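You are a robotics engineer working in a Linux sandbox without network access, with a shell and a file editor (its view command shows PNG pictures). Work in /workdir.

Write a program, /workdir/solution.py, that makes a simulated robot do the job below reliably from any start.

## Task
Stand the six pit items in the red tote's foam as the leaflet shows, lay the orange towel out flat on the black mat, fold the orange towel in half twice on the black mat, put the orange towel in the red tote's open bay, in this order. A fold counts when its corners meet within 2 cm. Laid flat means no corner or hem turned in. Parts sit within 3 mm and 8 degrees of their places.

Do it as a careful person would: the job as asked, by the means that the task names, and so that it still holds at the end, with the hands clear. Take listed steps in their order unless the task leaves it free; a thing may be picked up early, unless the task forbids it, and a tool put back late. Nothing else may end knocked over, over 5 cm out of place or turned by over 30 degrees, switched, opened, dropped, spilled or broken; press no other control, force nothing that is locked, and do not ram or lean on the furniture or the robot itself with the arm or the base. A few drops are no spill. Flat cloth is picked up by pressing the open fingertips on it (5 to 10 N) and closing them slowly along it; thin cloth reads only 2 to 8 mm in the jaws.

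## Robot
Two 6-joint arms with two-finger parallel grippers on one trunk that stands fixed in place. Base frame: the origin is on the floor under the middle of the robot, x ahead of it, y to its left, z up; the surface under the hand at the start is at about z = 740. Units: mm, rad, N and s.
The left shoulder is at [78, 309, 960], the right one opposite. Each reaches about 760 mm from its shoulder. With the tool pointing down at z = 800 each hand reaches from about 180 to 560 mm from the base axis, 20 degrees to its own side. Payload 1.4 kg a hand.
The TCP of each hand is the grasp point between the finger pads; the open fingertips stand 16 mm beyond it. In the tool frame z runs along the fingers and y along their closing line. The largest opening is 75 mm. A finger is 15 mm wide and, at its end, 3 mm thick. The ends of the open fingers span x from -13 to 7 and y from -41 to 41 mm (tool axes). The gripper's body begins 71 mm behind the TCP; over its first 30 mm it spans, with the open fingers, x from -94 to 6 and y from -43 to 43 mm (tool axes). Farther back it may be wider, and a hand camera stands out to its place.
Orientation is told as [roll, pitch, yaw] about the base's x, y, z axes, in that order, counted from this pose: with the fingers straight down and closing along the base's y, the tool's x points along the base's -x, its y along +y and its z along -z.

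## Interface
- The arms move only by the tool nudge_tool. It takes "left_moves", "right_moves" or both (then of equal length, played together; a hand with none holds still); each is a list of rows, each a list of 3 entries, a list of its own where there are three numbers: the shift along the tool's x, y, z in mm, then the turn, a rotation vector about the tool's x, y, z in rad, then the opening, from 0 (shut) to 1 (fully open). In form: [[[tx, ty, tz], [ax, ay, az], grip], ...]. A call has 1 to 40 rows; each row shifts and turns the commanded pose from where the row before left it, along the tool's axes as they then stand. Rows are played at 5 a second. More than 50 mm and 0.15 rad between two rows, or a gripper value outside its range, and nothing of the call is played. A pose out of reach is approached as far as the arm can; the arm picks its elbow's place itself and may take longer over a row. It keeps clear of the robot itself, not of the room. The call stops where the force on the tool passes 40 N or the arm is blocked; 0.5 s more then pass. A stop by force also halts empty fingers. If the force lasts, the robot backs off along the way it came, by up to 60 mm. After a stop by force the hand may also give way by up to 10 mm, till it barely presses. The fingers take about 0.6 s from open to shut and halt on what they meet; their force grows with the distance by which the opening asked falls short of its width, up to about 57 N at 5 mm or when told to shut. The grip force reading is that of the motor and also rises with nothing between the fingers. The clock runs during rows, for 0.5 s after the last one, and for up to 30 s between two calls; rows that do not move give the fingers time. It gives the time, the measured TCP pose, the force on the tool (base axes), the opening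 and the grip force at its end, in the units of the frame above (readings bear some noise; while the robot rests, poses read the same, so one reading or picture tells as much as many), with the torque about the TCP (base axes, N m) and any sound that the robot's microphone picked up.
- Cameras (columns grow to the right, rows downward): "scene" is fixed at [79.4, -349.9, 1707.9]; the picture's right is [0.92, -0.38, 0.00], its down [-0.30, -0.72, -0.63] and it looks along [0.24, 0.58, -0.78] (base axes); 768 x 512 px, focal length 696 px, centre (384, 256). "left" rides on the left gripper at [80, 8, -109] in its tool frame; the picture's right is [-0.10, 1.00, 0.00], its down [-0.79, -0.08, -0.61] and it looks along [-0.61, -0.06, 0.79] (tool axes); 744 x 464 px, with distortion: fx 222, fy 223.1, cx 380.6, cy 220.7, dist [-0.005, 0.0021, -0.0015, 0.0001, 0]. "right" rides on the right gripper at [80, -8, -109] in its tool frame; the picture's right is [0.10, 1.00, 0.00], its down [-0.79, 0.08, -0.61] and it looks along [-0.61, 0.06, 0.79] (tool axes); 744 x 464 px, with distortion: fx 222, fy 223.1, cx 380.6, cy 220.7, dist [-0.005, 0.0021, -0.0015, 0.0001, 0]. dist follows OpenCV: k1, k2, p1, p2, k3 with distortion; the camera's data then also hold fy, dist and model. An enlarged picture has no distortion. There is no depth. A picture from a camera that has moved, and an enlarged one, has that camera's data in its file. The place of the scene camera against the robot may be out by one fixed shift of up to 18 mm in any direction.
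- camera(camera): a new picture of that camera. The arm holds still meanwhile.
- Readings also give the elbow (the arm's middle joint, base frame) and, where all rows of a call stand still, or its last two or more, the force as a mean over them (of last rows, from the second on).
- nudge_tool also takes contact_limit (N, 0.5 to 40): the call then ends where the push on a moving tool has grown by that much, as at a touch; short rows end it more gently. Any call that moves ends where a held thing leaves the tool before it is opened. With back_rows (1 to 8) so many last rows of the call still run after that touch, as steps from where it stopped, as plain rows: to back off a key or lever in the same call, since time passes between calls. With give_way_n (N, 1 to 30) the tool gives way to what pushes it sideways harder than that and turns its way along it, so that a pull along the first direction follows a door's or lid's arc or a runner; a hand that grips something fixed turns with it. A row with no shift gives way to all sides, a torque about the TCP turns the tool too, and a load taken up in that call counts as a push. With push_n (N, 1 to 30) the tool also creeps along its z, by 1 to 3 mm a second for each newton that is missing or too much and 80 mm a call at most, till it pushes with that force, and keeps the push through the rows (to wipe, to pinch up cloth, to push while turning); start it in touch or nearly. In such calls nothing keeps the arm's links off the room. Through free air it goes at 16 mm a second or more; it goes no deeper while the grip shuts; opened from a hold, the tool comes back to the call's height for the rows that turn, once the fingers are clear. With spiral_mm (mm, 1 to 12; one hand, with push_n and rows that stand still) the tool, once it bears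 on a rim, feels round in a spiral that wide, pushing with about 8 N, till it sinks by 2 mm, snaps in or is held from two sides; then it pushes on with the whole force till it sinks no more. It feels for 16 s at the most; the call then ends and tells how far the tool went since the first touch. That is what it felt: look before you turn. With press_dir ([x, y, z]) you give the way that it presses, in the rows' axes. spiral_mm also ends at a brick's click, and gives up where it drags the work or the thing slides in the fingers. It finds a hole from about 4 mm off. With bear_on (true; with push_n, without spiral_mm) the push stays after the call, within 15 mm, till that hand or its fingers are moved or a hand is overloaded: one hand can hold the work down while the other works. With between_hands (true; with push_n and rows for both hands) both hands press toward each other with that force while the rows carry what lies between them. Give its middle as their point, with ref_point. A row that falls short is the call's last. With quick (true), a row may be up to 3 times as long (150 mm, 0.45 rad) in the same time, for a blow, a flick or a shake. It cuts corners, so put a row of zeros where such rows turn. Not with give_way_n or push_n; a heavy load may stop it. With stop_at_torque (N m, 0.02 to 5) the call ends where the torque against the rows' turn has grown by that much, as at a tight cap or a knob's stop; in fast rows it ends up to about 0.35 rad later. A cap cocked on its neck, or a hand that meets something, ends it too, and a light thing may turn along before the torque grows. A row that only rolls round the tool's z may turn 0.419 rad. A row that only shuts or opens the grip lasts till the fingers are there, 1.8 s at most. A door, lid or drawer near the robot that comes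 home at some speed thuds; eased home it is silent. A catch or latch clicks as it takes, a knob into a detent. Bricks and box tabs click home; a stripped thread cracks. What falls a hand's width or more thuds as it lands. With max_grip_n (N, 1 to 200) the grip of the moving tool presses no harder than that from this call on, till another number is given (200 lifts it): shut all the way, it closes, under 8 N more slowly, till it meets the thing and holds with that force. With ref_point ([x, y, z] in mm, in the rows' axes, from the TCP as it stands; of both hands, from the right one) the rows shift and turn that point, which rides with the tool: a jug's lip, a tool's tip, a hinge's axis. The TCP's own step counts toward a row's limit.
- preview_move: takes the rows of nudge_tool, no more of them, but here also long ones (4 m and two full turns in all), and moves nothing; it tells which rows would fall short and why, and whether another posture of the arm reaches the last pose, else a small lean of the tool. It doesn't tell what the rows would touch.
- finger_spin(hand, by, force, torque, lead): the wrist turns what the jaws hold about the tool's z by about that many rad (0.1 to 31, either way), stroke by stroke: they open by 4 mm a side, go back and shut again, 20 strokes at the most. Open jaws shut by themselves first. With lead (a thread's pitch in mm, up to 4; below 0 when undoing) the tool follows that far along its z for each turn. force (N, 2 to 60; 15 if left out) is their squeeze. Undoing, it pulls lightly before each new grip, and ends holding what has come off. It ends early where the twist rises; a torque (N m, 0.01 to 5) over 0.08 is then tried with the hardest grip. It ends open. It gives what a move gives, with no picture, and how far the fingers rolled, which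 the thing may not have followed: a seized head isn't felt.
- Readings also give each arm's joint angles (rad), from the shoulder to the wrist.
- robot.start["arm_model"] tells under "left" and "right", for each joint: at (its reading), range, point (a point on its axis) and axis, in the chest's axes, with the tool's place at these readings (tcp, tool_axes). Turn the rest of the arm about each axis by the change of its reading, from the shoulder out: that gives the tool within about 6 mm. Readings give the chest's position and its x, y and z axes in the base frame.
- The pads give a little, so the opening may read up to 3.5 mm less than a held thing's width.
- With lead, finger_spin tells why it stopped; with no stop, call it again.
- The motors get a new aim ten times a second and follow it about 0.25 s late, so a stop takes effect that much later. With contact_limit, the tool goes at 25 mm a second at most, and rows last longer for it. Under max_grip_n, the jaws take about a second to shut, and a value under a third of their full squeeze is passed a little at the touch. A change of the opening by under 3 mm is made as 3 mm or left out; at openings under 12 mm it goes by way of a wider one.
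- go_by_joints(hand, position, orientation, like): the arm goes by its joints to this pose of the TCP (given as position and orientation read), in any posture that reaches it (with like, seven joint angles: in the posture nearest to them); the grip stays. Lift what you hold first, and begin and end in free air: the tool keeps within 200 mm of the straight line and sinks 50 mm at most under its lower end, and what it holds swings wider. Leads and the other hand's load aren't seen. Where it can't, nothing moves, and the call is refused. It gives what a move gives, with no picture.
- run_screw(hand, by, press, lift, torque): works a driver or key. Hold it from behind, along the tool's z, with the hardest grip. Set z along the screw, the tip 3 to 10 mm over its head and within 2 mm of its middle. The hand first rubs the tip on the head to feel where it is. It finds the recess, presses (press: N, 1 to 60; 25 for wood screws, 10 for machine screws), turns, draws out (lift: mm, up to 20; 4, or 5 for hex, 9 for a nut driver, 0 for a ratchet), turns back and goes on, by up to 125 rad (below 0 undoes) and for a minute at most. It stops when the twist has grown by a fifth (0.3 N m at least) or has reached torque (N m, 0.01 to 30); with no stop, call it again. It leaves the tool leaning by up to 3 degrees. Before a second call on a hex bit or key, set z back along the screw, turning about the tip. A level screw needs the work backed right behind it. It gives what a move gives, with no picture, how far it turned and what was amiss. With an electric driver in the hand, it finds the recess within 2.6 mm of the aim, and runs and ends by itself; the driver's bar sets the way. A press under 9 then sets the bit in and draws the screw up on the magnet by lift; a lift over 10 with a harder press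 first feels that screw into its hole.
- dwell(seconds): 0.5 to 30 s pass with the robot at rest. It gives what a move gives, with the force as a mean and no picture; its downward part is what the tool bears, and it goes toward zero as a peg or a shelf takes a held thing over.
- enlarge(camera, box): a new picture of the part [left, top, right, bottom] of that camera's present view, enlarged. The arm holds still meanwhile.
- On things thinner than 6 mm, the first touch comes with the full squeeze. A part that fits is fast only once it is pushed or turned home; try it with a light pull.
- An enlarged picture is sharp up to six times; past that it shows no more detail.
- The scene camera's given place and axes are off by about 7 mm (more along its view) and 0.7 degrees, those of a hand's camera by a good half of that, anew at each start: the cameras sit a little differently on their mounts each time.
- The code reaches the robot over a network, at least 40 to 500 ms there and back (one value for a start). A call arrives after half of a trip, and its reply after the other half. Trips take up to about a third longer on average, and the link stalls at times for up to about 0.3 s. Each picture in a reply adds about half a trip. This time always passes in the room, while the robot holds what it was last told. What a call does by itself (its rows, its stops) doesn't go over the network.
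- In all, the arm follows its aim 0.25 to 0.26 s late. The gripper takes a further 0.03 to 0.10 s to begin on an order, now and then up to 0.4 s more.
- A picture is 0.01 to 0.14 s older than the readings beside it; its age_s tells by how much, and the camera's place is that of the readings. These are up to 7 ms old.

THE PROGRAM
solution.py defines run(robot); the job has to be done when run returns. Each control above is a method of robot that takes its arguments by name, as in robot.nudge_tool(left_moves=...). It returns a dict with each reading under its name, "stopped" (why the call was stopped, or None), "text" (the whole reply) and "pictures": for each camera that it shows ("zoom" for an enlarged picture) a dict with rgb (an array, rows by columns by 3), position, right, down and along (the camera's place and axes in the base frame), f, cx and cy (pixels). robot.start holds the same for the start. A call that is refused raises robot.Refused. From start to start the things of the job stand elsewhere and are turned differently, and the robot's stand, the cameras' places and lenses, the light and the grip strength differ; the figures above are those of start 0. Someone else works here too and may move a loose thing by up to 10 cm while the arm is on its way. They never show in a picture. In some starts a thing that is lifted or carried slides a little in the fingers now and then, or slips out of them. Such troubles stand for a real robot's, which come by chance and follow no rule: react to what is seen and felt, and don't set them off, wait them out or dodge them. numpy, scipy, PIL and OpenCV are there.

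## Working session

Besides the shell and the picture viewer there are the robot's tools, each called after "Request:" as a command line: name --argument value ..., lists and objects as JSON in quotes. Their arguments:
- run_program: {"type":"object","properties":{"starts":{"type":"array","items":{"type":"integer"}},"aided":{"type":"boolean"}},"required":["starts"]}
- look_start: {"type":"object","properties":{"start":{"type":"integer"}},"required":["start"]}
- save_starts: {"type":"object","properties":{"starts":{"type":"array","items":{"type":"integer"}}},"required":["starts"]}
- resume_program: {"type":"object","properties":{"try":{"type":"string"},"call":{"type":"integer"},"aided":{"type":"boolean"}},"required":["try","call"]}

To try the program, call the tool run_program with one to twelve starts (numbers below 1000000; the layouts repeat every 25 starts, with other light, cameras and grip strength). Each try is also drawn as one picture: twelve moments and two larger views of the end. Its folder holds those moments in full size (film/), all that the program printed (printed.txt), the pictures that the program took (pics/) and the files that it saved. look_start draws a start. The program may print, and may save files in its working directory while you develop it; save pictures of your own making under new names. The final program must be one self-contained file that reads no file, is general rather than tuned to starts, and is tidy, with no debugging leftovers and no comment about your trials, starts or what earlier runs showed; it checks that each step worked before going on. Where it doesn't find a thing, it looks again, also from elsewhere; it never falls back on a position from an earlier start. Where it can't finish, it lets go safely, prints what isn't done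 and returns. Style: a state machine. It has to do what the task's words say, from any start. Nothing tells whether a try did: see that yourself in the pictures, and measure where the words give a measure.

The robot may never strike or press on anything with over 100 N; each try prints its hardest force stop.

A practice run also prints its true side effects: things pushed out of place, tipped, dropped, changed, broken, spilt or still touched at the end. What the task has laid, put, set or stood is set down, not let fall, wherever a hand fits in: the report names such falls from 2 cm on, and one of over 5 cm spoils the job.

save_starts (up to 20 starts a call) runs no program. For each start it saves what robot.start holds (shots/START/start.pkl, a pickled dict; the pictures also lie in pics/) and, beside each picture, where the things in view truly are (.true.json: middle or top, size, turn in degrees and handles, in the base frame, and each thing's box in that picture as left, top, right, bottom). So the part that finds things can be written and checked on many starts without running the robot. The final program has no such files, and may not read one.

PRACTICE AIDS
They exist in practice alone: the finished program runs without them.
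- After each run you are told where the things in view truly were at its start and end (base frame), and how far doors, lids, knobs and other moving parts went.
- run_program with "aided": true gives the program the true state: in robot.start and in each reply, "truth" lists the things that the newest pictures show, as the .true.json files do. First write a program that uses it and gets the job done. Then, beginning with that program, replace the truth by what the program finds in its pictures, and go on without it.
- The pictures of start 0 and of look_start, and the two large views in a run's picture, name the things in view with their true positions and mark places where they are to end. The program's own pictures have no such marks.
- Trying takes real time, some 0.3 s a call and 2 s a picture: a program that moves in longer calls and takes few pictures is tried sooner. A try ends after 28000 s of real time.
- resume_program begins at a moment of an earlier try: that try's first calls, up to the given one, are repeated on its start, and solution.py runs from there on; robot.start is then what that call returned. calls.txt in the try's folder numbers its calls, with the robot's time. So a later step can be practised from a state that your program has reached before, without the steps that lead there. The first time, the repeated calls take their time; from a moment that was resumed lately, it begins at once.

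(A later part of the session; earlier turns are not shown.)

```bash
cd /workdir; cat src/00_head.py src/10_arm.py src/20_picture.py
```

```text
"""Packs the pit kit: six items into the tote's foam, then the towel, flattened and folded twice.

Lengths are in mm, angles in rad. The world frame lies on the middle of the mat's top: x across the
mat toward the leaflet, y along it away from the tote, z up. The readings of the arms are off by
degrees, so every picture is matched against the mat's red line, the tote and the fingers, and a
Kalman filter learns from this where the hands and cameras truly are.
"""
import itertools
from collections import Counter
from dataclasses import dataclass, replace

import cv2
import numpy as np
from scipy.ndimage import gaussian_filter1d, maximum_filter1d
from scipy.spatial.transform import Rotation


class StepFailed(Exception):
    """A step did not work; the state machine decides whether to try it again."""
# ---------------------------------------------------------------- poses and the arms' geometry

HANDS = ("left", "right")
SIDE = {"left": 1, "right": -1}
OTHER = {"left": "right", "right": "left"}
FULL_OPENING = 75.0
FINGERTIP = 16.0
UP = np.array([0.0, 0.0, 1.0])
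TOOL_DOWN = np.diag([-1.0, 1.0, -1.0])
UPPER_ARM, FOREARM, WRIST_LINK = 264.0, np.array([-60.0, 0.0, 245.0]), 74.0
WRIST_TO_TCP = np.array([44.0, 0.0, 166.3])
ELBOW_STRAIGHT = np.arctan2(60, 245)
JOINT_LOW = np.array([-2.583, -1.536, ELBOW_STRAIGHT + 0.2, -1.536, 0.3, -2.059])
JOINT_HIGH = np.array([3.019, 2.059, 2.8, 1.536, 2.84, 2.059])


def turn_about(axis, angle):
    """Rotation matrices about one coordinate axis; the angle may be an array."""
    angle = np.asarray(angle, float)
    i, j = (axis + 1) % 3, (axis + 2) % 3
    turn = np.zeros(angle.shape + (3, 3))
    turn[..., axis, axis] = 1
    turn[..., i, i] = turn[..., j, j] = np.cos(angle)
    turn[..., j, i] = np.sin(angle)
    turn[..., i, j] = -np.sin(angle)
    return turn


def from_rotvec(vector):
    return Rotation.from_rotvec(vector).as_matrix()


def to_rotvec(matrix):
    return Rotation.from_matrix(matrix).as_rotvec()


def wrap(angle):
    return (angle + np.pi) % (2 * np.pi) - np.pi


def length(vectors):
    return np.linalg.norm(vectors, axis=-1)


def unit(vectors):
    return vectors / (np.linalg.norm(vectors, axis=-1, keepdims=True) + 1e-9)


def heading(vector):
    return np.arctan2(vector[..., 1], vector[..., 0])


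def at_height(points, z):
    points = np.asarray(points, float)
    return np.stack(np.broadcast_arrays(points[..., 0], points[..., 1], z), -1)


def pose(place, turn=np.eye(3)):
    """4x4 poses from places and rotation matrices, broadcast against each other."""
    place = np.asarray(place, float)
    out = np.zeros(np.broadcast_shapes(place.shape[:-1], turn.shape[:-2]) + (4, 4))
    out[..., :3, :3], out[..., :3, 3], out[..., 3, 3] = turn, place, 1
    return out


def flat_pose(x, y, yaw, z=0.0):
    return pose(np.stack(np.broadcast_arrays(x, y, z), -1), turn_about(2, yaw))


def inverse(frame):
    return np.linalg.inv(frame)


def carry(frame, points):
    """Points (rows) given in a frame, or in each of many frames, told outside it."""
    return points @ np.swapaxes(frame[..., :3, :3], -1, -2) + frame[..., None, :3, 3]


def shifted(frame, by):
    return pose(frame[..., :3, 3] + by, frame[..., :3, :3])


def twisted(frame, twist):
    """The frame turned about its own origin by twist[:3] and shifted by twist[3:6]."""
    return pose(frame[:3, 3] + twist[3:6], from_rotvec(twist[:3]) @ frame[:3, :3])


def twist_between(a, b):
    return np.r_[to_rotvec(b[:3, :3] @ a[:3, :3].T), b[:3, 3] - a[:3, 3]]


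def tool_turn(azimuth, lean, roll=0.0):
    """Fingers down with the camera behind them, leaning out toward the azimuth, then rolled."""
    return turn_about(2, azimuth) @ turn_about(1, -np.asarray(lean)) @ TOOL_DOWN @ turn_about(2, roll)


def arm_root(hand):
    return np.array([60.0, 300.0 * SIDE[hand], 960.0])


def link_frames(hand, q):
    """Base-frame poses of the six links and the tool; q may hold many postures."""
    s = SIDE[hand]
    q = np.moveaxis(q, -1, 0)
    steps = [pose(arm_root(hand), turn_about(2, -s * q[0])),
             pose([20, 0, 0], turn_about(1, q[1])),
             pose([0, 0, UPPER_ARM], turn_about(1, q[2])),
             pose(FOREARM, turn_about(1, q[3])),
             pose([0, 0, WRIST_LINK], turn_about(0, s * (np.pi / 2 - q[4]))),
             pose([0, 0, 0], turn_about(2, -s * q[5])),
             pose(WRIST_TO_TCP)]
    return list(itertools.accumulate(steps, np.matmul))


def solve_joints(hand, tool):
    """Joint angles for base-frame tool poses, and how far they stay from the joints' ends."""
    s = SIDE[hand]
    wrist = tool[..., :3, 3] - tool[..., :3, :3] @ WRIST_TO_TCP - arm_root(hand)
    azimuth = heading(wrist)
    turn = turn_about(2, -azimuth) @ tool[..., :3, :3]
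    pitch = np.arctan2(turn[..., 0, 2], turn[..., 2, 2])
    out = length(wrist[..., :2]) - 20 - WRIST_LINK * np.sin(pitch)
    up = wrist[..., 2] - WRIST_LINK * np.cos(pitch)
    fore = length(FOREARM)
    cosine = (out ** 2 + up ** 2 - UPPER_ARM ** 2 - fore ** 2) / (2 * UPPER_ARM * fore)
    bend = np.arccos(np.clip(cosine, -1, 1))
    shoulder = np.arctan2(out, up) - np.arctan2(fore * np.sin(bend), UPPER_ARM + fore * np.cos(bend))
    elbow = bend + ELBOW_STRAIGHT
    q = np.stack([-s * azimuth, shoulder, elbow, wrap(pitch - shoulder - elbow),
                  np.pi / 2 + s * np.arcsin(np.clip(turn[..., 1, 2], -1, 1)),
                  -s * np.arctan2(turn[..., 1, 0], turn[..., 1, 1])], -1)
    margin = np.minimum(q - JOINT_LOW, JOINT_HIGH - q).min(-1) - np.maximum(cosine - 1, 0)
    return q, np.minimum(margin, shoulder_gap(hand, tool) / 100)


def shoulder_gap(hand, tool):
    """The room between the hand's camera and its own shoulder, for base-frame tool poses."""
    return length((carry(tool, np.array([[88.0, 0, -120]]))[..., 0, :] - arm_root(hand))[..., :2]) - 62


def camera_mount(hand):
    s = SIDE[hand]
    return pose([80.1, 7.8 * s, -109.4], turn_about(2, np.pi / 2 + 0.0974 * s) @ turn_about(0, -0.6589))


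# Sections of a finger: tool z, x of its front, x of its back, thickness.
FINGER_SECTIONS = [(16, 3.5, -6.3, 1.5), (11, 6.5, -11, 2), (0, 6.5, -21, 4), (-15, 6.5, -35, 6.6),
                   (-30, 6.5, -49, 13), (-46, 6.5, -62, 20), (-66, 6.5, -72, 24)]
BODY_CORNERS = np.array([*itertools.product(np.linspace(6, -94, 6), np.linspace(-45, 45, 5), [-68]),
                         *itertools.product((6, -44, -94), (-45, 0, 45), [-101])])
HAND_BALLS = np.array([(-44, 0, -125, 36), (-44, 0, -170, 40), (88, 0, -120, 20), (50, 0, -140, 12),
                       (15, 0, -140, 12)], float)


def finger_points(opening, side):
    return np.array([(x, side * (opening / 2 + y), z) for z, front, back, thick in FINGER_SECTIONS
                     for x in (front, (front + back) / 2, back) for y in (0, thick)])


def hand_balls(opening):
    """Points and radii, in the tool frame, that stand for the gripper and its camera."""
    points = np.vstack([finger_points(opening, 1), finger_points(opening, -1), BODY_CORNERS])
    return np.vstack([points, HAND_BALLS[:, :3]]), np.r_[np.clip(-points[:, 2] / 14, 0, 5), HAND_BALLS[:, 3] + 5]


def arm_balls(hand, q):
    """Base-frame points and radii that stand for the arm from its shoulder to its wrist."""
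    frames = link_frames(hand, q)
    share = np.linspace(0, 1, 6)[:, None]
    points = np.concatenate([carry(frames[1], share * [0, 0, UPPER_ARM]),
                             carry(frames[2], share * [0, 0, FOREARM[2]] + [FOREARM[0], 0, 0]),
                             carry(frames[3], np.array([(-45.0, 0, 30), (-60.0, 0, WRIST_LINK)]))], -2)
    return points, np.full(points.shape[-2], 45.0)
# ---------------------------------------------------------------- pictures and edge fitting

class Picture:
    """A camera's picture with its lens, its pose in the world and the pixels the robot hides."""

    def __init__(self, data, camera):
        self.camera = camera
        self.rgb = np.asarray(data["rgb"], np.float32)
        self.size = np.array(self.rgb.shape[1::-1])
        self.focal = np.array([data["f"], data.get("fy", data["f"])])
        self.centre = np.array([data["cx"], data["cy"]]) - 0.5
        self.dist = np.asarray(data.get("dist", np.zeros(5)))
        axes = np.column_stack([data["right"], data["down"], data["along"]])
        self.stated = pose(data["position"], from_rotvec(to_rotvec(axes)))
        self.frame = self.stated
        self.hidden = np.zeros(self.rgb.shape[:2], np.uint8)
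        self.covered = self.orange = None
        self.locked, self.merit = False, 0.0
        r, g, b = cv2.split(self.rgb)
        self.grey = (r + g + b) / 3
        self.red = r - np.maximum(g, b) - 1.5 * np.maximum(g - b - 0.1 * g, 0)

    @property
    def eye(self):
        return self.frame[:3, 3]

    def depth(self, points):
        return (points - self.eye) @ self.frame[:3, 2]

    def distort(self, xy):
        x, y = xy[..., 0], xy[..., 1]
        k1, k2, p1, p2 = self.dist[:4]
        r2 = np.minimum(x * x + y * y, 6)
        k = 1 + r2 * (k1 + r2 * k2)
        return np.stack([x * k + 2 * p1 * x * y + p2 * (r2 + 2 * x * x),
                         y * k + p1 * (r2 + 2 * y * y) + 2 * p2 * x * y], -1)

    def project(self, points, frame=None):
        frame = self.frame if frame is None else frame
        local = (points - frame[:3, 3]) @ frame[:3, :3]
        depth = np.maximum(local[..., 2], length(local[..., :2]) / 8 + 1e-6)
        return self.distort(local[..., :2] / depth[..., None]) * self.focal + self.centre

    def rays(self, pixels):
        xy = (pixels - self.centre) / self.focal
        return unit(at_height(2 * xy - self.distort(xy), 1.0)) @ self.frame[:3, :3].T

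    def on_plane(self, pixels, z):
        rays = self.rays(pixels)
        return self.eye + rays * ((z - self.eye[2]) / np.minimum(rays[..., 2:], -1e-3))

    def sample(self, image, pixels):
        flat = pixels.reshape(-1, 2).astype(np.float32)
        rows = np.resize(flat, (len(flat) // 1024 + 1, 1024, 2))
        values = cv2.remap(image, rows, None, cv2.INTER_LINEAR, borderMode=cv2.BORDER_REPLICATE)
        return values.reshape((-1,) + image.shape[2:])[:len(flat)].reshape(pixels.shape[:-1] + image.shape[2:])

    def within(self, pixels, border=3):
        return ((pixels > border) & (pixels < self.size - 1 - border)).all(-1)

    def shows(self, pixels):
        return self.within(pixels) & (self.sample(self.hidden, pixels) == 0)

    def hide_hull(self, points, margin):
        hull = cv2.convexHull(np.int32(self.project(points)))
        width = 2 * margin * self.focal[0] / max(np.median(self.depth(points)), 50)
        cv2.fillConvexPoly(self.hidden, hull, 255)
        cv2.polylines(self.hidden, [hull], True, 255, max(1, int(width)))

    def hide_balls(self, points, radii):
        for pixel, depth, radius in zip(self.project(points), self.depth(points), radii):
            if depth > 2 * radius:
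                slant = np.hypot(1, length((pixel - self.centre) / self.focal))
                cv2.circle(self.hidden, np.int32(pixel).tolist(), int(radius * slant * self.focal[0] / depth), 255, -1)

    def profiles(self, image, pixels, normals, steps):
        """The image across each edge, averaged a little along it."""
        along = np.arange(-2, 3)[:, None] * (normals[:, None, None, ::-1] * [1, -1])
        across = pixels[:, None] + steps[:, None] * normals[:, None]
        return self.sample(image, across[:, :, None] + along).mean(2)


def rise(profiles):
    """Height of the step at each place of profiles that are sampled every half pixel."""
    return 5 * gaussian_filter1d(profiles, 2, axis=1, order=1)


def any_step(picture, pixels, normals, steps):
    return length(rise(picture.profiles(picture.rgb, pixels, normals, steps)))


def image_normals(project, points, tangents, outward):
    """Unit normals of edges in the picture, and pixels per mm along them."""
    pixels = project(points)
    normals = unit(project(points + tangents) - pixels)[:, ::-1] * [1, -1]
    scale = np.sum((project(points + outward) - pixels) * normals, 1)
    return normals * np.where(scale < 0, -1, 1)[:, None], abs(scale)


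@dataclass
class Edges:
    """Sample points of a model's edges in one picture."""
    project: object     # change of the parameters -> pixels
    normals: np.ndarray
    respond: object     # pixels, normals, steps -> edge strength at each step
    noise: object       # pixels


@dataclass
class Fit:
    change: np.ndarray
    cov: np.ndarray
    matched: int = 0
    share: float = 0.0


def search_edges(strength, steps, slope, start, cov):
    """The parameters whose edges best meet the measured strengths, by annealed sampling."""
    rng = np.random.default_rng(0)
    root = np.linalg.cholesky(cov)
    gain = slope @ root
    merit = np.maximum(strength, 0) / (np.maximum(strength, 0) + 20)
    rows = np.arange(len(slope))
    pool = rng.normal(size=(2500, len(cov)))
    slack = steps[-1] / 6
    while True:
        width = max(slack * 2, 1)
        blurred = gaussian_filter1d(maximum_filter1d(merit, int(width) | 1, axis=1), width / 2, axis=1)
        columns = np.clip(np.rint((pool @ gain.T - slope @ start - steps[0]) * 2), 0, len(steps) - 1)
        score = blurred[rows, columns.astype(int)].mean(1) - 0.002 * np.sum(pool ** 2, 1)
        best = pool[np.argsort(-score)[:25]]
        if slack < 1:
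            return root @ best[0]
        spread = np.linalg.inv(gain.T @ gain / len(gain) * len(cov) / slack ** 2 + 4 * np.eye(len(cov)))
        jitter = rng.normal(size=(1000, len(cov))) @ np.linalg.cholesky(spread).T
        pool = np.vstack([best, np.repeat(best, 40, 0) + jitter])
        slack *= 0.72


def nearest_peaks(strength, steps, expected, window):
    """Sub-pixel offset of the best edge near each expected offset, and whether there is one."""
    before, middle, after = strength[:, :-2], strength[:, 1:-1], strength[:, 2:]
    apart = (steps[1:-1] - expected[:, None]) / window[:, None]
    merit = np.where((middle >= before) & (middle > after) & (middle > 7), middle * (1 - apart ** 2), 0)
    pick = np.arange(len(merit)), merit.argmax(1)
    bend = np.minimum(before[pick] - 2 * middle[pick] + after[pick], -1e-6)
    fine = np.clip(0.25 * (before[pick] - after[pick]) / bend, -0.5, 0.5)
    return steps[1:-1][pick[1]] + fine, merit[pick] > 0


def fit_edges(edges_at, cov):
    """Robust fit of a model's edges, under a zero-mean prior on the change of its parameters."""
    change, probe = np.zeros(len(cov)), np.sqrt(np.diag(cov)) * 0.01
    prior = np.linalg.inv(cov)
    for stage in range(3):
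        sets = [edges for edges in edges_at(change) if len(edges.normals)]
        if sum(len(edges.normals) for edges in sets) < 12:
            return Fit(np.zeros(len(cov)), cov)
        pixels = [edges.project(change) for edges in sets]
        slope = np.vstack([np.column_stack([np.sum((edges.project(change + d) - at) * edges.normals, 1)
                                            for d in np.diag(probe)]) for edges, at in zip(sets, pixels)]) / probe
        noise = np.concatenate([np.broadcast_to(edges.noise, len(edges.normals)) for edges in sets])
        doubt = np.percentile(np.sqrt(np.sum(slope @ cov * slope, 1)), 80) if stage == 0 else 0
        reach = int(min(3 * doubt + 5 * np.median(noise), 110))
        steps = np.arange(-reach - 8, reach + 8.1, 0.5)
        strength = np.vstack([edges.respond(at, edges.normals, steps) for edges, at in zip(sets, pixels)])
        strength, steps, start = strength[:, 16:-16], steps[16:-16], change
        if stage == 0:
            change = search_edges(strength, steps, slope, start, cov)
        for window in (4, 3, 3) if stage < 2 else (3, 2, 2):
            found, valid = nearest_peaks(strength, steps, slope @ (change - start), window * noise)
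            for _ in range(3):
                miss = (found - slope @ (change - start)) / noise
                weight = valid / noise ** 2 / (1 + (miss / (0.25 * window)) ** 2)
                information = prior + slope.T * weight @ slope
                change = np.linalg.solve(information, slope.T * weight @ (found + slope @ start))
    matched = valid & (abs(miss) < 0.8)
    return Fit(change, np.linalg.inv(information), int(matched.sum()), float(matched.mean()))
```

```bash
cd /workdir; cat src/25_station.py
```

```text
# ---------------------------------------------------------------- the mat, the tote and the calibration

MAT_HALF = np.array([165.0, 230.0])
MAT_CORNERS = at_height(np.array([(1, 1), (-1, 1), (-1, -1), (1, -1)]) * MAT_HALF, 0.0)
MAT_LINE_HALF = np.array([157.15, 222.0])
MAT_HEIGHT = 742.0
TOTE_HALF = np.array([150.0, 130.0])
TOTE_BESIDE_MAT = np.array([-10.0, -390.0])
RIM_TOP, FOAM_TOP, POCKET_FLOOR, BAY_FLOOR = 26.0, 24.0, 12.0, 2.0
BAY_MIDDLE, BAY_HALF = np.array([46.5, 0.0]), np.array([100.0, 127.0])
FOAM_MIDDLE, FOAM_HALF = np.array([-102.0, 0.0]), np.array([45.0, 126.8])
POCKET_GAP = 0.7
# Middle in the tote's frame, then the radius or the half sides of what belongs there.
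POCKETS = {"pink grease pot": ((-78, -60), (14,)), "purple step gauge": ((-78, 35), (7, 40)),
           "blue cleaner bottle": ((-120, 42), (10.5,)), "yellow oil bottle": ((-120, 92), (13,)),
           "green battery tin": ((-120, -78), (16, 28)), "clear wheel tube": ((-120, -12), (16,))}
RED_LINE, TOTE_RIM, FOAM_EDGE, POCKET_RIM, POCKET_FOOT = range(5)


def ring(count):
    angles = np.arange(count) * 2 * np.pi / count
    return np.column_stack([np.cos(angles), np.sin(angles)])


def outline(half, spacing, inset=0.0):
    """Points and outward normals round a circle (one half size) or a rectangle (two)."""
    if len(half) == 1:
        normals = ring(int(2 * np.pi * half[0] / spacing))
        return normals * half[0], normals
    points, normals = [], []
    for normal in ring(4).round():
        along = normal[::-1]
        end = abs(along @ half) - inset
        for t in np.linspace(-end, end, max(2, int(2 * end / spacing))):
            points.append(normal * half + t * along)
            normals.append(normal)
    return np.array(points), np.array(normals)


def station_model(filled):
    """Edge points, their outward normals and kinds; all but the red line are in the tote's frame."""
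    parts = [(RED_LINE, (0, 0), 0.1, outline(MAT_LINE_HALF, 9, 8)),
             (TOTE_RIM, (0, 0), RIM_TOP, outline(TOTE_HALF, 12, 14)),
             (FOAM_EDGE, FOAM_MIDDLE, FOAM_TOP + 0.8, outline(FOAM_HALF, 9, 10))]
    for name, (middle, half) in POCKETS.items():
        if name not in filled:
            edge = outline(np.add(half, POCKET_GAP), 4.5, 4)
            parts += [(POCKET_RIM, middle, FOAM_TOP, edge), (POCKET_FOOT, middle, POCKET_FLOOR, edge)]
    return (np.vstack([at_height(edge[0] + middle, z) for _, middle, z, edge in parts]),
            np.vstack([at_height(edge[1], 0.0) for *_, edge in parts]),
            np.concatenate([np.full(len(edge[0]), kind) for kind, *_, edge in parts]))


def station_edges(picture, tote, model, change):
    """The station's edges as the camera, moved by change[:6], sees them with the tote moved by the rest."""
    def placed(d, points, kinds):
        return np.where((kinds == RED_LINE)[:, None], points, carry(flat_pose(*(tote + d[6:])), points))

    local, outward, kinds = model
    frame = twisted(picture.frame, change)
    points = placed(change, local, kinds)
    outward = placed(change, local + outward, kinds) - points
    normals, scale = image_normals(lambda p: picture.project(p, frame), points, np.cross(UP, outward), outward)
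    view = frame[:3, 3] - points
    facing = np.sum(view * outward, 1) / view[:, 2]
    seen = picture.shows(picture.project(points, frame)) & (scale > 0.12)
    seen &= (kinds != TOTE_RIM) | (facing < 0)
    seen &= (kinds != POCKET_RIM) | (facing > 0.02)
    seen &= (kinds != POCKET_FOOT) | ((facing * scale < -0.35) & (length(view[:, :2]) < 0.7 * view[:, 2]))
    local, kinds, scale = local[seen], kinds[seen], scale[seen]

    def respond(pixels, directions, steps):
        red = picture.profiles(picture.red, pixels, directions, steps)
        grey = picture.profiles(picture.grey, pixels, directions, steps)
        strength = rise(np.where((kinds >= POCKET_RIM)[:, None], grey, red))
        strength[kinds == TOTE_RIM] *= -1
        widths = np.where(kinds == RED_LINE, np.clip(np.rint(scale * 4), 2, 24), 0)
        for width in set(widths) - {0}:
            strength[widths == width] = -2.5 * width ** 2 * gaussian_filter1d(red[widths == width], width, order=2)
        return strength

    return [Edges(lambda d: picture.project(placed(d, local, kinds), twisted(picture.frame, d)),
                  normals[seen], respond, np.maximum(1.0, scale * np.where(kinds == FOAM_EDGE, 0.9, 0.45)))]


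def finger_edges(picture, mount, opening, change):
    """The straight edges of both fingers, as seen from the camera's mount moved by change."""
    lines = np.array([[(6.5, 2.3, 8.3), (6.5, 6.1, -13)], [(6.5, 7.3, -17), (6.5, 17.0, -40)],
                      [(2, 0, 16), (-5, 0, 16)], [(-7.8, 0, 14.65), (-27.8, 0, -7.25)]])
    share = np.linspace(0, 1, 12)[:, None, None]
    points = (lines[:, 0] + share * (lines[:, 1] - lines[:, 0])).reshape(-1, 3) + [0, opening / 2, 0]
    tangents = np.tile(unit(lines[:, 1] - lines[:, 0]), (len(share), 1))
    points, tangents = (np.vstack([rows, rows * [1, -1, 1]]) for rows in (points, tangents))
    frame = twisted(mount, change)
    seen = picture.within(picture.project(points, frame))
    normals, _ = image_normals(lambda p: picture.project(p, frame), points[seen], tangents[seen], UP)
    return [Edges(lambda d: picture.project(points[seen], twisted(mount, d)), normals,
                  lambda *where: any_step(picture, *where), max(1.0, picture.focal[0] / 500))]


def station_guesses(picture):
    """Likely poses (x, y, yaw) of the mat in the base frame, from where the picture is red."""
    cell, half = 8.0, 72
    x, y = np.meshgrid(np.arange(-450, 1400, cell), np.arange(-1200, 1200, cell), indexing="ij")
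    pixels = picture.project(np.stack([x, y, np.full_like(x, MAT_HEIGHT + 8)], -1), picture.stated)
    inside = picture.within(pixels)
    area = np.float32(picture.red > 18 + 0.15 * picture.grey)
    line = cv2.morphologyEx(cv2.GaussianBlur(picture.red, (0, 0), 0.8), cv2.MORPH_TOPHAT, np.ones((9, 9)))
    line = cv2.dilate(np.float32((line > 16) & (picture.red > 0)), np.ones((5, 5)))
    area, line = (np.float32(picture.sample(image, pixels) * inside) for image in (area, line))
    line = cv2.GaussianBlur(line, (0, 0), 1.5)
    grid = (np.moveaxis(np.indices((2 * half + 1,) * 2), 0, -1) - half) * cell
    found = []
    for yaw in np.radians(np.arange(-100, 100, 4)):
        local = grid @ turn_about(2, yaw)[:2, :2]
        off_line = (abs(local) - MAT_LINE_HALF).max(-1)
        off_bay = (abs(local - TOTE_BESIDE_MAT - BAY_MIDDLE) - BAY_HALF).max(-1)
        score = 0
        for image, on, off in ((line, abs(off_line) < 6, abs(abs(off_line) - 35) < 6),
                               (area, off_bay < 0, abs(off_bay - 35) < 20)):
            score = score + cv2.matchTemplate(image, np.float32(on / on.sum() - off / off.sum()), cv2.TM_CCORR)
        i, j = np.unravel_index(score.argmax(), score.shape)
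        found.append((score[i, j], x[i + half, 0], y[0, j + half], yaw))
    return [guess[1:] for guess in sorted(found, reverse=True)[:3]]


class Calibration:
    """Kalman filter over the robot's stand, the tote's place, the cameras' mounts and the arms' errors."""

    JOINT_AXES = (2, 1, 1, 1, 0, 2)
    LINK_MASSES = (0, 1.5, 1.0, 0.5, 0.4, 0.7)
    PLAY = np.r_[[0.002] * 3, [0.004] * 3, [0.5] * 3]

    def __init__(self, mat, gaze=UP):
        links = [np.r_[np.where(np.arange(3) == axis, 0.025, 0.004), [1.2] * 3] for axis in self.JOINT_AXES]
        doubts = {"stand": [0.002, 0.002, 0.06, 25, 25, 3], "tote": [6, 6, 0.02], "scene": [0.009] * 3 + [12] * 3}
        for hand in HANDS:
            doubts[hand, "links"] = np.r_[np.concatenate(links), [0.004] * 6, [0.004] * 6]
            doubts[hand, "play"] = self.PLAY
            doubts[hand, "mount"] = [0.005] * 3 + [3.0] * 3
        ends = np.cumsum([len(doubt) for doubt in doubts.values()])
        self.part = {name: slice(end - len(doubt), end) for (name, doubt), end in zip(doubts.items(), ends)}
        self.cov = np.diag(np.concatenate(list(doubts.values())) ** 2)
        self.mean = np.zeros(len(self.cov))
        self.mean[self.part["tote"]] = [*TOTE_BESIDE_MAT, 0]
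        self.first_stand = inverse(flat_pose(*mat, MAT_HEIGHT))
        self.last_seen = {hand: np.zeros(6) for hand in HANDS}
        self.gaze = gaze
        self.settled = False

    def __getitem__(self, name):
        return self.mean[self.part[name]]

    @property
    def base(self):
        """The base frame's pose in the world."""
        return twisted(np.eye(4), self["stand"]) @ self.first_stand

    @property
    def tote(self):
        return flat_pose(*self["tote"])

    def mount(self, hand):
        return twisted(camera_mount(hand), self[hand, "mount"])

    def error_slopes(self, hand, q):
        """How the link errors (offsets, sag, backlash) and the passing play twist the tool, in base axes."""
        frames = link_frames(hand, q)
        places = np.array([frame[:3, 3] for frame in frames])
        middles = (places[:-1] + places[1:]) / 2
        links, joints, loads = [], [], []
        for i, (frame, axis) in enumerate(zip(frames, self.JOINT_AXES)):
            turn = frame[:3, :3]
            links.append(np.block([[turn, np.zeros((3, 3))], [np.cross(turn.T, places[6] - places[i]).T, turn]]))
            joints.append(links[-1][:, axis])
            loads.append(np.cross(self.LINK_MASSES[i:] @ (middles[i:] - places[i]), UP) @ turn[:, axis] / 100)
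        joints, loads = np.array(joints).T, np.array(loads)
        return (np.hstack(links + [joints * loads, joints * np.tanh(loads / 0.15)]),
                np.hstack([joints, np.eye(6)[:, 3:]]))

    def play_left(self, hand, q):
        return np.exp(-length(q - self.last_seen[hand]) / 1.5 - 0.03)

    def error(self, hand, q):
        links, play = self.error_slopes(hand, q)
        return links @ self[hand, "links"] + play @ self[hand, "play"] * self.play_left(hand, q) / np.exp(-0.03)

    def true_pose(self, hand, read, q):
        return self.base @ twisted(read, self.error(hand, q))

    def reading_for(self, hand, tool):
        """What the arm reads when its tool truly is at this world pose."""
        wanted = read = inverse(self.base) @ tool
        for _ in range(2):
            read = twisted(wanted, -self.error(hand, solve_joints(hand, read)[0]))
        return read

    def slope(self, name):
        return np.eye(len(self.mean))[self.part[name]]

    def absorb(self, slope, fit):
        prior = slope @ self.cov @ slope.T
        gain = np.linalg.solve(prior, slope @ self.cov).T
        self.mean += gain @ fit.change
        self.cov -= gain @ (prior - fit.cov) @ gain.T
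        self.cov = (self.cov + self.cov.T) / 2

    def loosen(self, name, doubt):
        self.cov[self.part[name], self.part[name]] += np.diag(np.square(doubt))

    def move_tote(self, place):
        self.mean[self.part["tote"]] = place
        self.loosen("tote", [6, 6, 0.04])

    def see_fingers(self, picture, opening):
        slope = self.slope((picture.camera, "mount"))
        mount = self.mount(picture.camera)
        fit = fit_edges(lambda d: finger_edges(picture, mount, opening, d), slope @ self.cov @ slope.T)
        if fit.share > 0.7:
            self.absorb(slope, fit)
        return fit.share > 0.7

    def camera_frame(self, picture, read, q):
        """The camera's world pose, and the slope of its twist against the filter's state."""
        def lever(turn, origin):
            return np.block([[turn, np.zeros((3, 3))], [np.cross(turn.T, frame[:3, 3] - origin).T, turn]])

        name, base = picture.camera, self.base
        if name == "scene":
            frame = base @ twisted(picture.stated, self["scene"])
            slope = lever(base[:3, :3], frame[:3, 3]) @ self.slope("scene")
        else:
            tool = self.true_pose(name, read, q)
            frame = tool @ self.mount(name)
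            links, play = self.error_slopes(name, q)
            slope = (lever(base[:3, :3], tool[:3, 3])
                     @ (links @ self.slope((name, "links")) + play @ self.slope((name, "play")))
                     + lever(tool[:3, :3], frame[:3, 3]) @ self.slope((name, "mount")))
        return frame, slope + lever(np.eye(3), self["stand"][3:]) @ self.slope("stand")

    def see_station(self, picture, read=None, q=None, filled=()):
        """Matches the mat and the tote in the picture, learns from it and sets the picture's pose."""
        if picture.camera != "scene":
            kept, part = self.play_left(picture.camera, q), self.part[picture.camera, "play"]
            self.mean[part] *= kept
            self.cov[part] *= kept
            self.cov[:, part] *= kept
            self.loosen((picture.camera, "play"), self.PLAY * np.sqrt(1 - kept ** 2))
            self.last_seen[picture.camera] = q
        else:
            self.loosen("scene", np.repeat([0.002, 1.5], 3) * (1 + 8 * length(picture.stated[:3, 2] - self.gaze)))
            self.gaze = picture.stated[:3, 2]
        picture.frame, slope = self.camera_frame(picture, read, q)
        slope = np.vstack([slope, self.slope("tote")])
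        model = station_model(filled)

        def match(tote, doubt):
            cov = slope @ self.cov @ slope.T + np.diag(np.r_[np.zeros(6), doubt] ** 2)
            return fit_edges(lambda d: station_edges(picture, tote, model, d), cov)

        fit = match(self["tote"], np.zeros(3))
        if self.settled and fit.share < 0.7:
            moved = self["tote"] + match(self["tote"], [40, 40, 0.15]).change[6:]
            second = match(moved, [6, 6, 0.04])
            if second.share > 0.75 and second.matched > max(60, fit.matched + 30):
                self.move_tote(moved)
                fit = second
        picture.locked = fit.matched >= 25 and fit.share > 0.45
        picture.merit = fit.matched * fit.share
        if picture.locked:
            self.absorb(slope, fit)
            picture.frame = twisted(picture.frame, fit.change)
        return fit


def find_mat(pictures):
    """The mat's rough pose in the base frame, from the best match of the station in any of the pictures."""
    best, most = None, 50
    for picture in pictures:
        for guess in station_guesses(picture):
            calibration = Calibration(guess)
            picture.frame = calibration.base @ picture.stated
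            doubt = np.r_[[0.025 if picture.camera == "scene" else 0.05] * 3, [12] * 3, 8, 8, 0.02]
            model = station_model(())
            fit = fit_edges(lambda d: station_edges(picture, calibration["tote"], model, d), np.diag(doubt ** 2))
            merit = fit.matched * fit.share * (2 if picture.camera == "scene" else 1)
            if merit > most:
                best, most = guess, merit
    return best
```

```bash
cd /workdir; cat src/30_rig.py
```

```text
# ---------------------------------------------------------------- moving and looking

NEVER = 1e3
NO_LAYER = 0.8


@dataclass
class Block:
    """An upright obstacle: the pose of its foot, its radius or half sides, and its height."""
    frame: np.ndarray
    half: tuple
    height: float
    hollow: bool = False

    @property
    def top(self):
        return self.frame[2, 3] + self.height

    def across(self, points):
        """Level distance from the obstacle's side."""
        local = (points - self.frame[:3, 3]) @ self.frame[:3, :2]
        if len(self.half) == 1:
            return length(local) - self.half[0]
        across = corner_distance(abs(local[..., 0]) - self.half[0], abs(local[..., 1]) - self.half[1])
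        return abs(across + 1.5) - 1.5 if self.hollow else across

    def corners(self):
        foot = outline(self.half, sum(self.half) / 2)[0]
        return carry(self.frame, np.vstack([at_height(foot, 0.0), at_height(foot, self.height)]))


@dataclass
class Heap:
    """An upright obstacle over a convex outline that runs anticlockwise."""
    foot: np.ndarray
    top: float

    def across(self, points):
        outward = unit(np.roll(self.foot, -1, 0) - self.foot)[:, ::-1] * [1, -1]
        return (points[..., :2] @ outward.T - np.sum(self.foot * outward, 1)).max(-1)

    def corners(self):
        return np.vstack([at_height(self.foot, 0.0), at_height(self.foot, self.top / 2)])


def corner_distance(a, b):
    """Signed distance from a right-angled corner, given those from its two sides."""
    return np.hypot(np.maximum(a, 0), np.maximum(b, 0)) + np.minimum(np.maximum(a, b), 0)


def room_distance(points):
    """Distance to what stands round the mat: sill, window, leaflet, and the next table's things."""
    x, y, z = np.moveaxis(points, -1, 0)
    sill = np.maximum(320 - y, z - 140)
    window = 385 - y
    leaflet = np.maximum(np.maximum(0.9 * (172 + 0.45 * z - x), y - 40), z - 270)
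    next_table = np.maximum(y + 565, z - 80)
    return np.minimum(np.minimum(sill, window), np.minimum(leaflet, next_table))


def between(a, b, speed, turn_speed=0.12):
    """Poses on the straight way from a to b, one for each row."""
    twist = twist_between(a, b)
    count = int(np.ceil(max(length(twist[3:]) / speed, length(twist[:3]) / turn_speed, 1)))
    return [twisted(a, twist * (i + 1) / count) for i in range(count)]


class Rig:
    """The robot, moved and read in the world frame."""

    def __init__(self, robot):
        self.robot = robot
        self.readings = dict(robot.start)
        self.aim = {hand: self.read(hand) for hand in HANDS}
        self.opening = {hand: min(self.width(hand), FULL_OPENING) for hand in HANDS}
        self.calibration = None
        self.blocks = {}
        self.filled = set()
        self.load = dict.fromkeys(HANDS)
        self.pressed = set()
        self.lenses = {}

    def call(self, control, **arguments):
        try:
            reply = getattr(self.robot, control)(**arguments)
        except self.robot.Refused as refusal:
            raise StepFailed(f"{control} was refused: {refusal}") from refusal
        self.readings.update(reply)
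        return reply

    def read(self, hand):
        turn = Rotation.from_euler("xyz", self.readings[hand + "_orientation"]).as_matrix()
        return pose(self.readings[hand + "_position"], turn @ TOOL_DOWN)

    def joints(self, hand):
        return np.delete(self.readings[hand + "_joint angles"], 2)

    def width(self, hand):
        return self.readings[hand + "_gripper_width"]

    def tool(self, hand):
        return self.calibration.true_pose(hand, self.read(hand), self.joints(hand))

    def root(self, hand):
        return carry(self.calibration.base, arm_root(hand)[None])[0]

    def solve(self, hand, tools):
        return solve_joints(hand, inverse(self.calibration.base) @ tools)

    def hand_points(self, hand, opening=None):
        """Tool-frame points and radii of the hand as it is, with its load, or of the bare hand at an opening."""
        points, radii = hand_balls(self.width(hand) if opening is None else opening)
        if self.load[hand] is None or opening is not None:
            return points, radii
        return np.vstack([points, self.load[hand]]), np.r_[radii, np.zeros(len(self.load[hand]))]

    def body(self, hand, q, opening=None):
        """World points and radii of the whole arm and of what it holds."""
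        arm, arm_radii = arm_balls(hand, q)
        points, radii = self.hand_points(hand, opening)
        points = np.concatenate([carry(link_frames(hand, q)[6], points), arm], -2)
        return carry(self.calibration.base, points), np.r_[radii, arm_radii]

    def bulk(self, hand, q):
        """A few large balls round the arm, for keeping the two arms apart."""
        arm, radii = arm_balls(hand, q)
        balls = np.vstack([HAND_BALLS, [(-5, 0, -5, 25), (-25, 35, -55, 40), (-25, -35, -55, 40), (-60, 0, -85, 55)]])
        points = np.concatenate([carry(link_frames(hand, q)[6], balls[:, :3]), arm], -2)
        return carry(self.calibration.base, points), np.r_[balls[:, 3], radii]

    def arms_apart(self, hand, q, other_q):
        (a, a_radii), (b, b_radii) = self.bulk(hand, q), self.bulk(OTHER[hand], other_q)
        return (length(a[..., :, None, :] - b[..., None, :, :]) - a_radii[:, None] - b_radii).min((-1, -2))

    def obstacles(self):
        base, tote = self.calibration.base, self.calibration.tote
        return {"trunk": Block(base @ pose([45, 0, 790]), (132, 442), 67),
                "mast": Block(base @ pose([-30, 0, 850]), (60,), 1000),
                "rim": Block(tote, tuple(TOTE_HALF), RIM_TOP, hollow=True),
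                "foam": Block(tote @ flat_pose(*FOAM_MIDDLE, 0), tuple(FOAM_HALF), FOAM_TOP), **self.blocks}

    def distance(self, points, spare=()):
        """Distance from points to the nearest obstacle that is not spared."""
        nearest = room_distance(points)
        if "table" not in spare:
            nearest = np.minimum(nearest, points[..., 2])
        for name, block in self.obstacles().items():
            if name not in spare:
                nearest = np.minimum(nearest, corner_distance(block.across(points), points[..., 2] - block.top))
        return nearest

    def pose_costs(self, hand, tools, opening, spare=()):
        """How awkward each tool pose is for working on the table; NEVER or more where it cannot be taken."""
        costs = np.full(tools.shape[:-2], NEVER)
        lean = np.arccos(np.clip(-tools[..., 2, 2], -1, 1))
        index = np.nonzero(lean < 1.0)
        q, margin = self.solve(hand, tools[index])
        margin = np.minimum(margin, self.solve(hand, shifted(tools[index], 50 * UP))[1] + 0.1)
        index, q, margin = tuple(axis[margin > 0.05] for axis in index), q[margin > 0.05], margin[margin > 0.05]
        points, radii = self.body(hand, q, opening)
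        floor = (self.distance(points, (*spare, *self.blocks)) - radii).min(-1)
        room = (self.distance(points, (*spare, "table", "foam", "rim", "towel")) - radii).min(-1)
        costs[index] = (lean[index] ** 2 + 6 * np.maximum(0.25 - margin, 0) + 0.1 * abs(q[:, 5])
                        + 0.02 * np.maximum(7 - room, 0) ** 2 + NEVER * ((floor < 0) | (room < -5)))
        if "towel" in self.blocks and "towel" not in spare:
            costs[index] += 0.03 * np.maximum(-(self.distance(points, spare) - radii).min(-1), 0)
        return costs

    def clearance(self, hand, q, spare=(), opening=None):
        points, radii = self.body(hand, q, opening)
        return (self.distance(points, spare) - radii).min(-1)

    def play(self, aims, openings=None, **options):
        """Plays base-frame aims row by row; tells why the robot stopped, or None."""
        count = max(len(way) for way in aims.values())
        for first in range(0, count, 40):
            moves, reached = {}, dict(self.aim)
            for hand, way in aims.items():
                rows = moves[hand + "_moves"] = []
                widths = np.broadcast_to((openings or {}).get(hand, self.opening[hand]), count)
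                for i in range(first, min(first + 40, count)):
                    goal = way[min(i, len(way) - 1)]
                    step = inverse(reached[hand]) @ goal
                    reached[hand], self.opening[hand] = goal, float(np.clip(widths[i], 0, FULL_OPENING))
                    rows.append([step[:3, 3].tolist(), to_rotvec(step[:3, :3]).tolist(),
                                 self.opening[hand] / FULL_OPENING])
            stopped = self.call("nudge_tool", **moves, **options)["stopped"]
            for hand in aims:
                behind = twist_between(reached[hand], self.read(hand))
                strayed = length(behind[3:]) > 25 or length(behind[:3]) > 0.1
                self.aim[hand] = reached[hand]
                if stopped or strayed or "push_n" in options:
                    self.aim[hand] = self.read(hand)
                    self.pressed.add(hand)
            if stopped:
                return stopped
        return None

    def hang_free(self, hand):
        """Once a hand that pressed on something is in free air again, its aim is where it is."""
        if hand in self.pressed:
            self.aim[hand] = self.read(hand)
            self.pressed.remove(hand)

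    def move(self, hand, goal, speed=30, opening=None, **options):
        """Takes one hand straight to a world pose, at so many mm a row."""
        way = between(self.aim[hand], self.calibration.reading_for(hand, goal), speed)
        return self.play({hand: way}, None if opening is None else {hand: opening}, **options)

    def shift(self, hand, by, speed=20, **options):
        """Shifts the hand's aim by a world vector."""
        goal = shifted(self.aim[hand], np.asarray(by) @ self.calibration.base[:3, :3])
        return self.play({hand: between(self.aim[hand], goal, speed)}, **options)

    def lower(self, hand, goal, limit=12):
        """Takes a hand down to a world pose, keeping its present lag; tells whether it met something."""
        miss = twist_between(self.read(hand), self.calibration.reading_for(hand, goal))
        return self.play({hand: between(self.aim[hand], twisted(self.aim[hand], miss), 5)}, contact_limit=limit)

    def settle(self, hand, goal, within=0.6, tries=5):
        """Works the soft, sticky joints up to a nearby pose."""
        for _ in range(tries):
            miss = twist_between(self.read(hand), self.calibration.reading_for(hand, goal))
            if length(miss[3:] * [1, 1, 0.6]) < within and length(miss[:3]) < 0.02:
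                return
            aim = twisted(self.aim[hand], miss * np.repeat([0.5, 0.9], 3))
            self.play({hand: between(self.aim[hand], aim, 10) + [aim]})

    def grip(self, hand, opening, rows=1, **options):
        widths = np.linspace(min(self.width(hand), FULL_OPENING), opening, rows + 1)[1:]
        return self.play({hand: [self.aim[hand]] * rows}, {hand: widths}, **options)

    def holds(self, hand):
        return self.load[hand] is not None and self.width(hand) > NO_LAYER

    def let_go(self, hand):
        """Sets down what the hand holds, opens the fingers a little and, if the hand is low, raises it."""
        if self.holds(hand):
            self.shift(hand, -self.tool(hand)[2, 3] * UP, speed=5, contact_limit=7)
        self.load[hand] = None
        if self.opening[hand] < 1:
            self.grip(hand, self.width(hand) + 16, rows=2)
        height = self.tool(hand)[2, 3]
        if height < 95:
            self.shift(hand, (115 - height) * UP)

    def route(self, hand, goal_q, spare=()):
        """Postures on a clear way through the joints' space."""
        start, other_q = self.joints(hand), self.joints(OTHER[hand])
        share = np.linspace(0, 1, 25)[:, None]
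        straight = start + share * (goal_q - start)
        rng = np.random.default_rng(0)

        def room(q):
            return np.min([self.clearance(hand, q, spare), self.arms_apart(hand, q, other_q),
                           shoulder_gap(hand, link_frames(hand, q)[6])], 0)

        ends = room(np.array([start, goal_q]))
        need = np.minimum(25, np.minimum(ends[0] - 1 + 120 * share[:, 0], ends[1] - 1 + 120 * share[::-1, 0]))
        bow, shape = np.zeros((2, 6)), np.sin(np.pi * share * [1, 2])
        for size, count in ((0, 1), (0.2, 60), (0.3, 80), (0.3, 80), (0.2, 80)):
            bows = bow + size * rng.normal(size=(count, 2, 6)) * [[1], [0.4]] * [0.5, 1, 1, 1, 0.5, 0.3]
            bows[0] = bow
            ways = np.clip(straight + shape @ bows, np.minimum(JOINT_LOW + 0.02, straight),
                           np.maximum(JOINT_HIGH - 0.02, straight))
            lack = np.maximum(need - room(ways), 0)
            best = np.argmin(lack.sum(1) + 3 * length(bows.reshape(count, -1)))
            bow = bows[best]
            if lack[best].max() < 1:
                return ways[best]
        if (room(ways[best]) < np.minimum(need, 8)).any():
            raise StepFailed(f"the {hand} arm has no clear way")
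        return ways[best]

    def travel(self, hand, goal, opening=None, spare=(), speed=45):
        """Takes one hand through free air to a world pose."""
        self.hang_free(hand)
        goal_q, margin = solve_joints(hand, self.calibration.reading_for(hand, goal))
        if margin < -0.25:
            raise StepFailed(f"the {hand} arm does not reach")
        way = self.route(hand, np.clip(goal_q, JOINT_LOW + 0.01, JOINT_HIGH - 0.01), spare)
        self.pass_through({hand: link_frames(hand, way[1:])[6]}, speed, opening)

    def glide(self, hand, goal, gap=15, speed=15):
        """Carries a load level and low, round or over what is in the way, so that it cannot fall far."""
        self.hang_free(hand)
        start, share = self.tool(hand), np.linspace(0, 1, 40)[:, None]
        turn = goal[:3, :3] @ start[:3, :3].T
        yaw = np.arctan2(turn[1, 0] - turn[0, 1], turn[0, 0] + turn[1, 1])
        tilts = from_rotvec(share * to_rotvec(turn_about(2, -yaw) @ turn)) @ start[:3, :3]
        turns = turn_about(2, share.T * [[yaw], [yaw - np.copysign(2 * np.pi, yaw)]]) @ tilts
        bows = np.random.default_rng(0).normal(size=(60, 2, 2)) * np.linspace(0, 90, 60)[:, None, None] * [[1], [0.5]]
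        places = start[:3, 3] + share * (goal - start)[:3, 3] + at_height(np.sin(np.pi * share * [1, 2]) @ bows, 0.0)
        tools = pose(places[:, None], turns).reshape(-1, len(share), 4, 4)
        points, radii = self.hand_points(hand)
        points = carry(tools, points)
        ground = np.zeros(points.shape[:-1])
        for block in self.obstacles().values():
            ground = np.maximum(ground, block.top * (block.across(points) < radii + 10))
        lift = maximum_filter1d(np.maximum(ground + radii + gap - points[..., 2], 0).max(-1), 3)
        tools[..., 2, 3] += lift
        q, margin = self.solve(hand, tools)
        room = np.minimum((room_distance(points + lift[..., None, None] * UP) - radii).min(-1),
                          self.arms_apart(hand, q, self.joints(OTHER[hand])))
        bad = (margin < 0.02) | (room < min(gap, room[:, [0, -1]].min() - 1))
        cost = np.sum(length(np.diff(tools[..., :3, 3], axis=1)) * (20 + lift[:, 1:]), 1) + 1e7 * bad.any(1)
        if cost.min() >= 1e7:
            return self.travel(hand, shifted(goal, 25 * UP), speed=speed)
        self.pass_through({hand: [self.calibration.reading_for(hand, tool) for tool in tools[cost.argmin()]]}, speed)

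    def pass_through(self, marks, speed, opening=None):
        """Plays equally long chains of base-frame aims, one for each hand, at an even pace."""
        marks = {hand: [self.aim[hand], *way] for hand, way in marks.items()}
        steps = {hand: np.array([twist_between(a, b) for a, b in zip(way, way[1:])]) for hand, way in marks.items()}
        pace = np.max([np.maximum(length(way[:, 3:]) / speed, length(way[:, :3]) / 0.135) for way in steps.values()], 0)
        time = np.r_[0, np.cumsum(pace + 1e-6)]
        rows = np.interp(np.linspace(0, time[-1], int(np.ceil(time[-1])) + 1)[1:-1], time, np.arange(len(time)))
        aims = {hand: [twisted(way[int(row)], steps[hand][int(row)] * (row % 1)) for row in rows] + way[-1:] * 2
                for hand, way in marks.items()}
        stopped = self.play(aims, None if opening is None else dict.fromkeys(marks, opening))
        for hand, way in marks.items():
            if stopped or length(self.read(hand)[:3, 3] - way[-1][:3, 3]) > 35:
                raise StepFailed(f"the {hand} arm fell short ({stopped})")

    def rest_pose(self, hand):
        """A raised pose near the arm's own shoulder that is clear of the room and of the work."""
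        swings = np.radians(np.arange(-50, 80, 10))
        q = np.tile([0, -0.55, 2.15, 1.2, np.pi / 2, 0], (len(swings), 1))
        q[:, 0] = -swings
        merit = np.minimum(self.clearance(hand, q), 50) - 10 * abs(swings - 0.45)
        return self.calibration.base @ link_frames(hand, q[merit.argmax()])[6]

    def rest(self, hand):
        goal = self.rest_pose(hand)
        if length(goal[:3, 3] - self.tool(hand)[:3, 3]) > 60:
            self.travel(hand, goal)

    def calibrate(self, pictures):
        """Starts the calibration from pictures of the present moment; tells whether they show the station."""
        mat = find_mat(pictures)
        if mat is None:
            return False

        def agreement(order):
            self.calibration = Calibration(mat, pictures[0].stated[:3, 2])
            for picture in order:
                if picture.camera != "scene":
                    self.calibration.see_fingers(picture, self.width(picture.camera))
                self.register(picture)
            return sum(picture.merit for picture in order)

        merit = agreement(max((pictures[i:] + pictures[:i] for i in range(len(pictures))), key=agreement))
        self.calibration.settled = True
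        return merit > 60

    def register(self, picture):
        """Finds the picture's true pose, with the robot's own parts masked out."""
        hand = picture.camera
        picture.hidden[:] = 0
        arm = () if hand == "scene" else (self.read(hand), self.joints(hand))
        picture.frame, _ = self.calibration.camera_frame(picture, *(arm or (None, None)))
        for other in HANDS:
            tool = self.tool(other)
            parts = [finger_points(self.width(other), side) for side in (1, -1)] + [BODY_CORNERS]
            if other == hand:
                parts = [piece for finger in parts[:2] for piece in (finger[:24], finger[18:])] + parts[2:]
                parts.append(np.array(list(itertools.product((-14, -44), (-32, 32), (-100, -175))), float))
            else:
                picture.hide_balls(*self.body(other, self.joints(other)))
            for points in parts:
                if other == hand or picture.depth(carry(tool, points)).min() > 30:
                    picture.hide_hull(carry(tool, points), 1.0 if other == hand else 6)
        by_robot = picture.hidden.copy()
        loads = [carry(self.tool(other), load) for other, load in self.load.items() if load is not None]
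        for points in loads + [block.corners() for name, block in self.blocks.items() if name != "towel"]:
            if len(points) and picture.depth(points).min() > 20:
                picture.hide_hull(points, 2)
        picture.covered = cv2.dilate(picture.hidden, np.ones((9, 9)))
        picture.orange = towel_pixels(picture)
        picture.hidden[cv2.dilate(cv2.erode(picture.orange, np.ones((5, 5))), np.ones((9, 9))) > 0.5] = 255
        self.calibration.see_station(picture, *arm, filled=self.filled)
        picture.hidden = by_robot
        return picture

    def snapshot(self, camera):
        self.lenses[camera] = self.call("camera", camera=camera)["pictures"][camera]
        return Picture(self.lenses[camera], camera)

    def look(self, camera, around=None, margin=15):
        """A registered picture; enlarged round the given world points, if any."""
        if around is None or camera == "scene":
            lens = self.register(self.snapshot(camera))
            if around is None:
                return lens
        else:
            lens = Picture(self.lenses[camera], camera)
            lens.frame, _ = self.calibration.camera_frame(lens, self.read(camera), self.joints(camera))
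        pixels = np.clip(lens.project(around), 0, lens.size)
        low, high = pixels.min(0) - margin, pixels.max(0) + margin
        size = lens.size * np.clip(((high - low) / lens.size).max(), 1 / 5.5, 0.97)
        corner = np.clip((low + high - size) / 2, 0, lens.size - size)
        reply = self.call("enlarge", camera=camera, box=np.r_[corner, corner + size].astype(int).tolist())
        return self.register(Picture(reply["pictures"]["zoom"], camera))

    def viewpoint(self, hand, target, distance, steep=1.0):
        """A clear tool pose whose camera sees the target, ahead of the fingertips, from high above."""
        azimuth, lean, roll, far, ahead = (grid.ravel() for grid in np.meshgrid(
            heading(target - self.root(hand)) + np.radians([-30, -15, 0, 15, 30]), np.radians(np.arange(-18, 80, 8)),
            [0.0], distance * np.array([0.85, 1, 1.2, 1.5]), np.radians([12, 18, 24, 30])))
        turn = tool_turn(azimuth, lean, roll)
        sight = np.column_stack([-np.sin(ahead), 0 * ahead, np.cos(ahead)]) * far[:, None]
        tools = pose(target - np.einsum("nij,nj->ni", turn, sight + camera_mount(hand)[:3, 3]), turn)
        q, margin = self.solve(hand, tools)
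        cost = (steep * abs(lean + ahead) + abs(np.log(far / distance)) + 1.5 * abs(ahead - 0.3)
                + 0.2 * abs(q[:, 5]) + 20 * np.maximum(0.1 - margin, 0)
                + 0.1 * np.maximum(35 - self.clearance(hand, q), 0))
        return tools[cost.argmin()]

    def nearest_hand(self, place):
        return min(HANDS, key=lambda hand: length(self.root(hand) - place))

    def lookouts(self):
        """Hands and the places that they look at in a search, nearest to where a hand is first."""
        targets = at_height(np.array([(0, -110), (-10, -390), (0, 130), (-130, -230), (130, -230)]), 0.0)
        pairs = [(hand, target) for hand in HANDS for target in targets if length(self.root(hand) - target) < 800]
        return sorted(pairs, key=lambda pair: length(self.tool(pair[0])[:3, 3] - pair[1]))

    def make_way(self, hand, goal):
        """Rests the other arm if it is free and near this hand's way to the goal."""
        way = np.linspace(self.joints(hand), self.solve(hand, goal)[0], 8)
        if not self.holds(OTHER[hand]) and self.arms_apart(hand, way, self.joints(OTHER[hand])).min() < 70:
            self.rest(OTHER[hand])

    def go(self, hand, goal, **options):
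        self.make_way(hand, goal)
        self.travel(hand, goal, **options)
```

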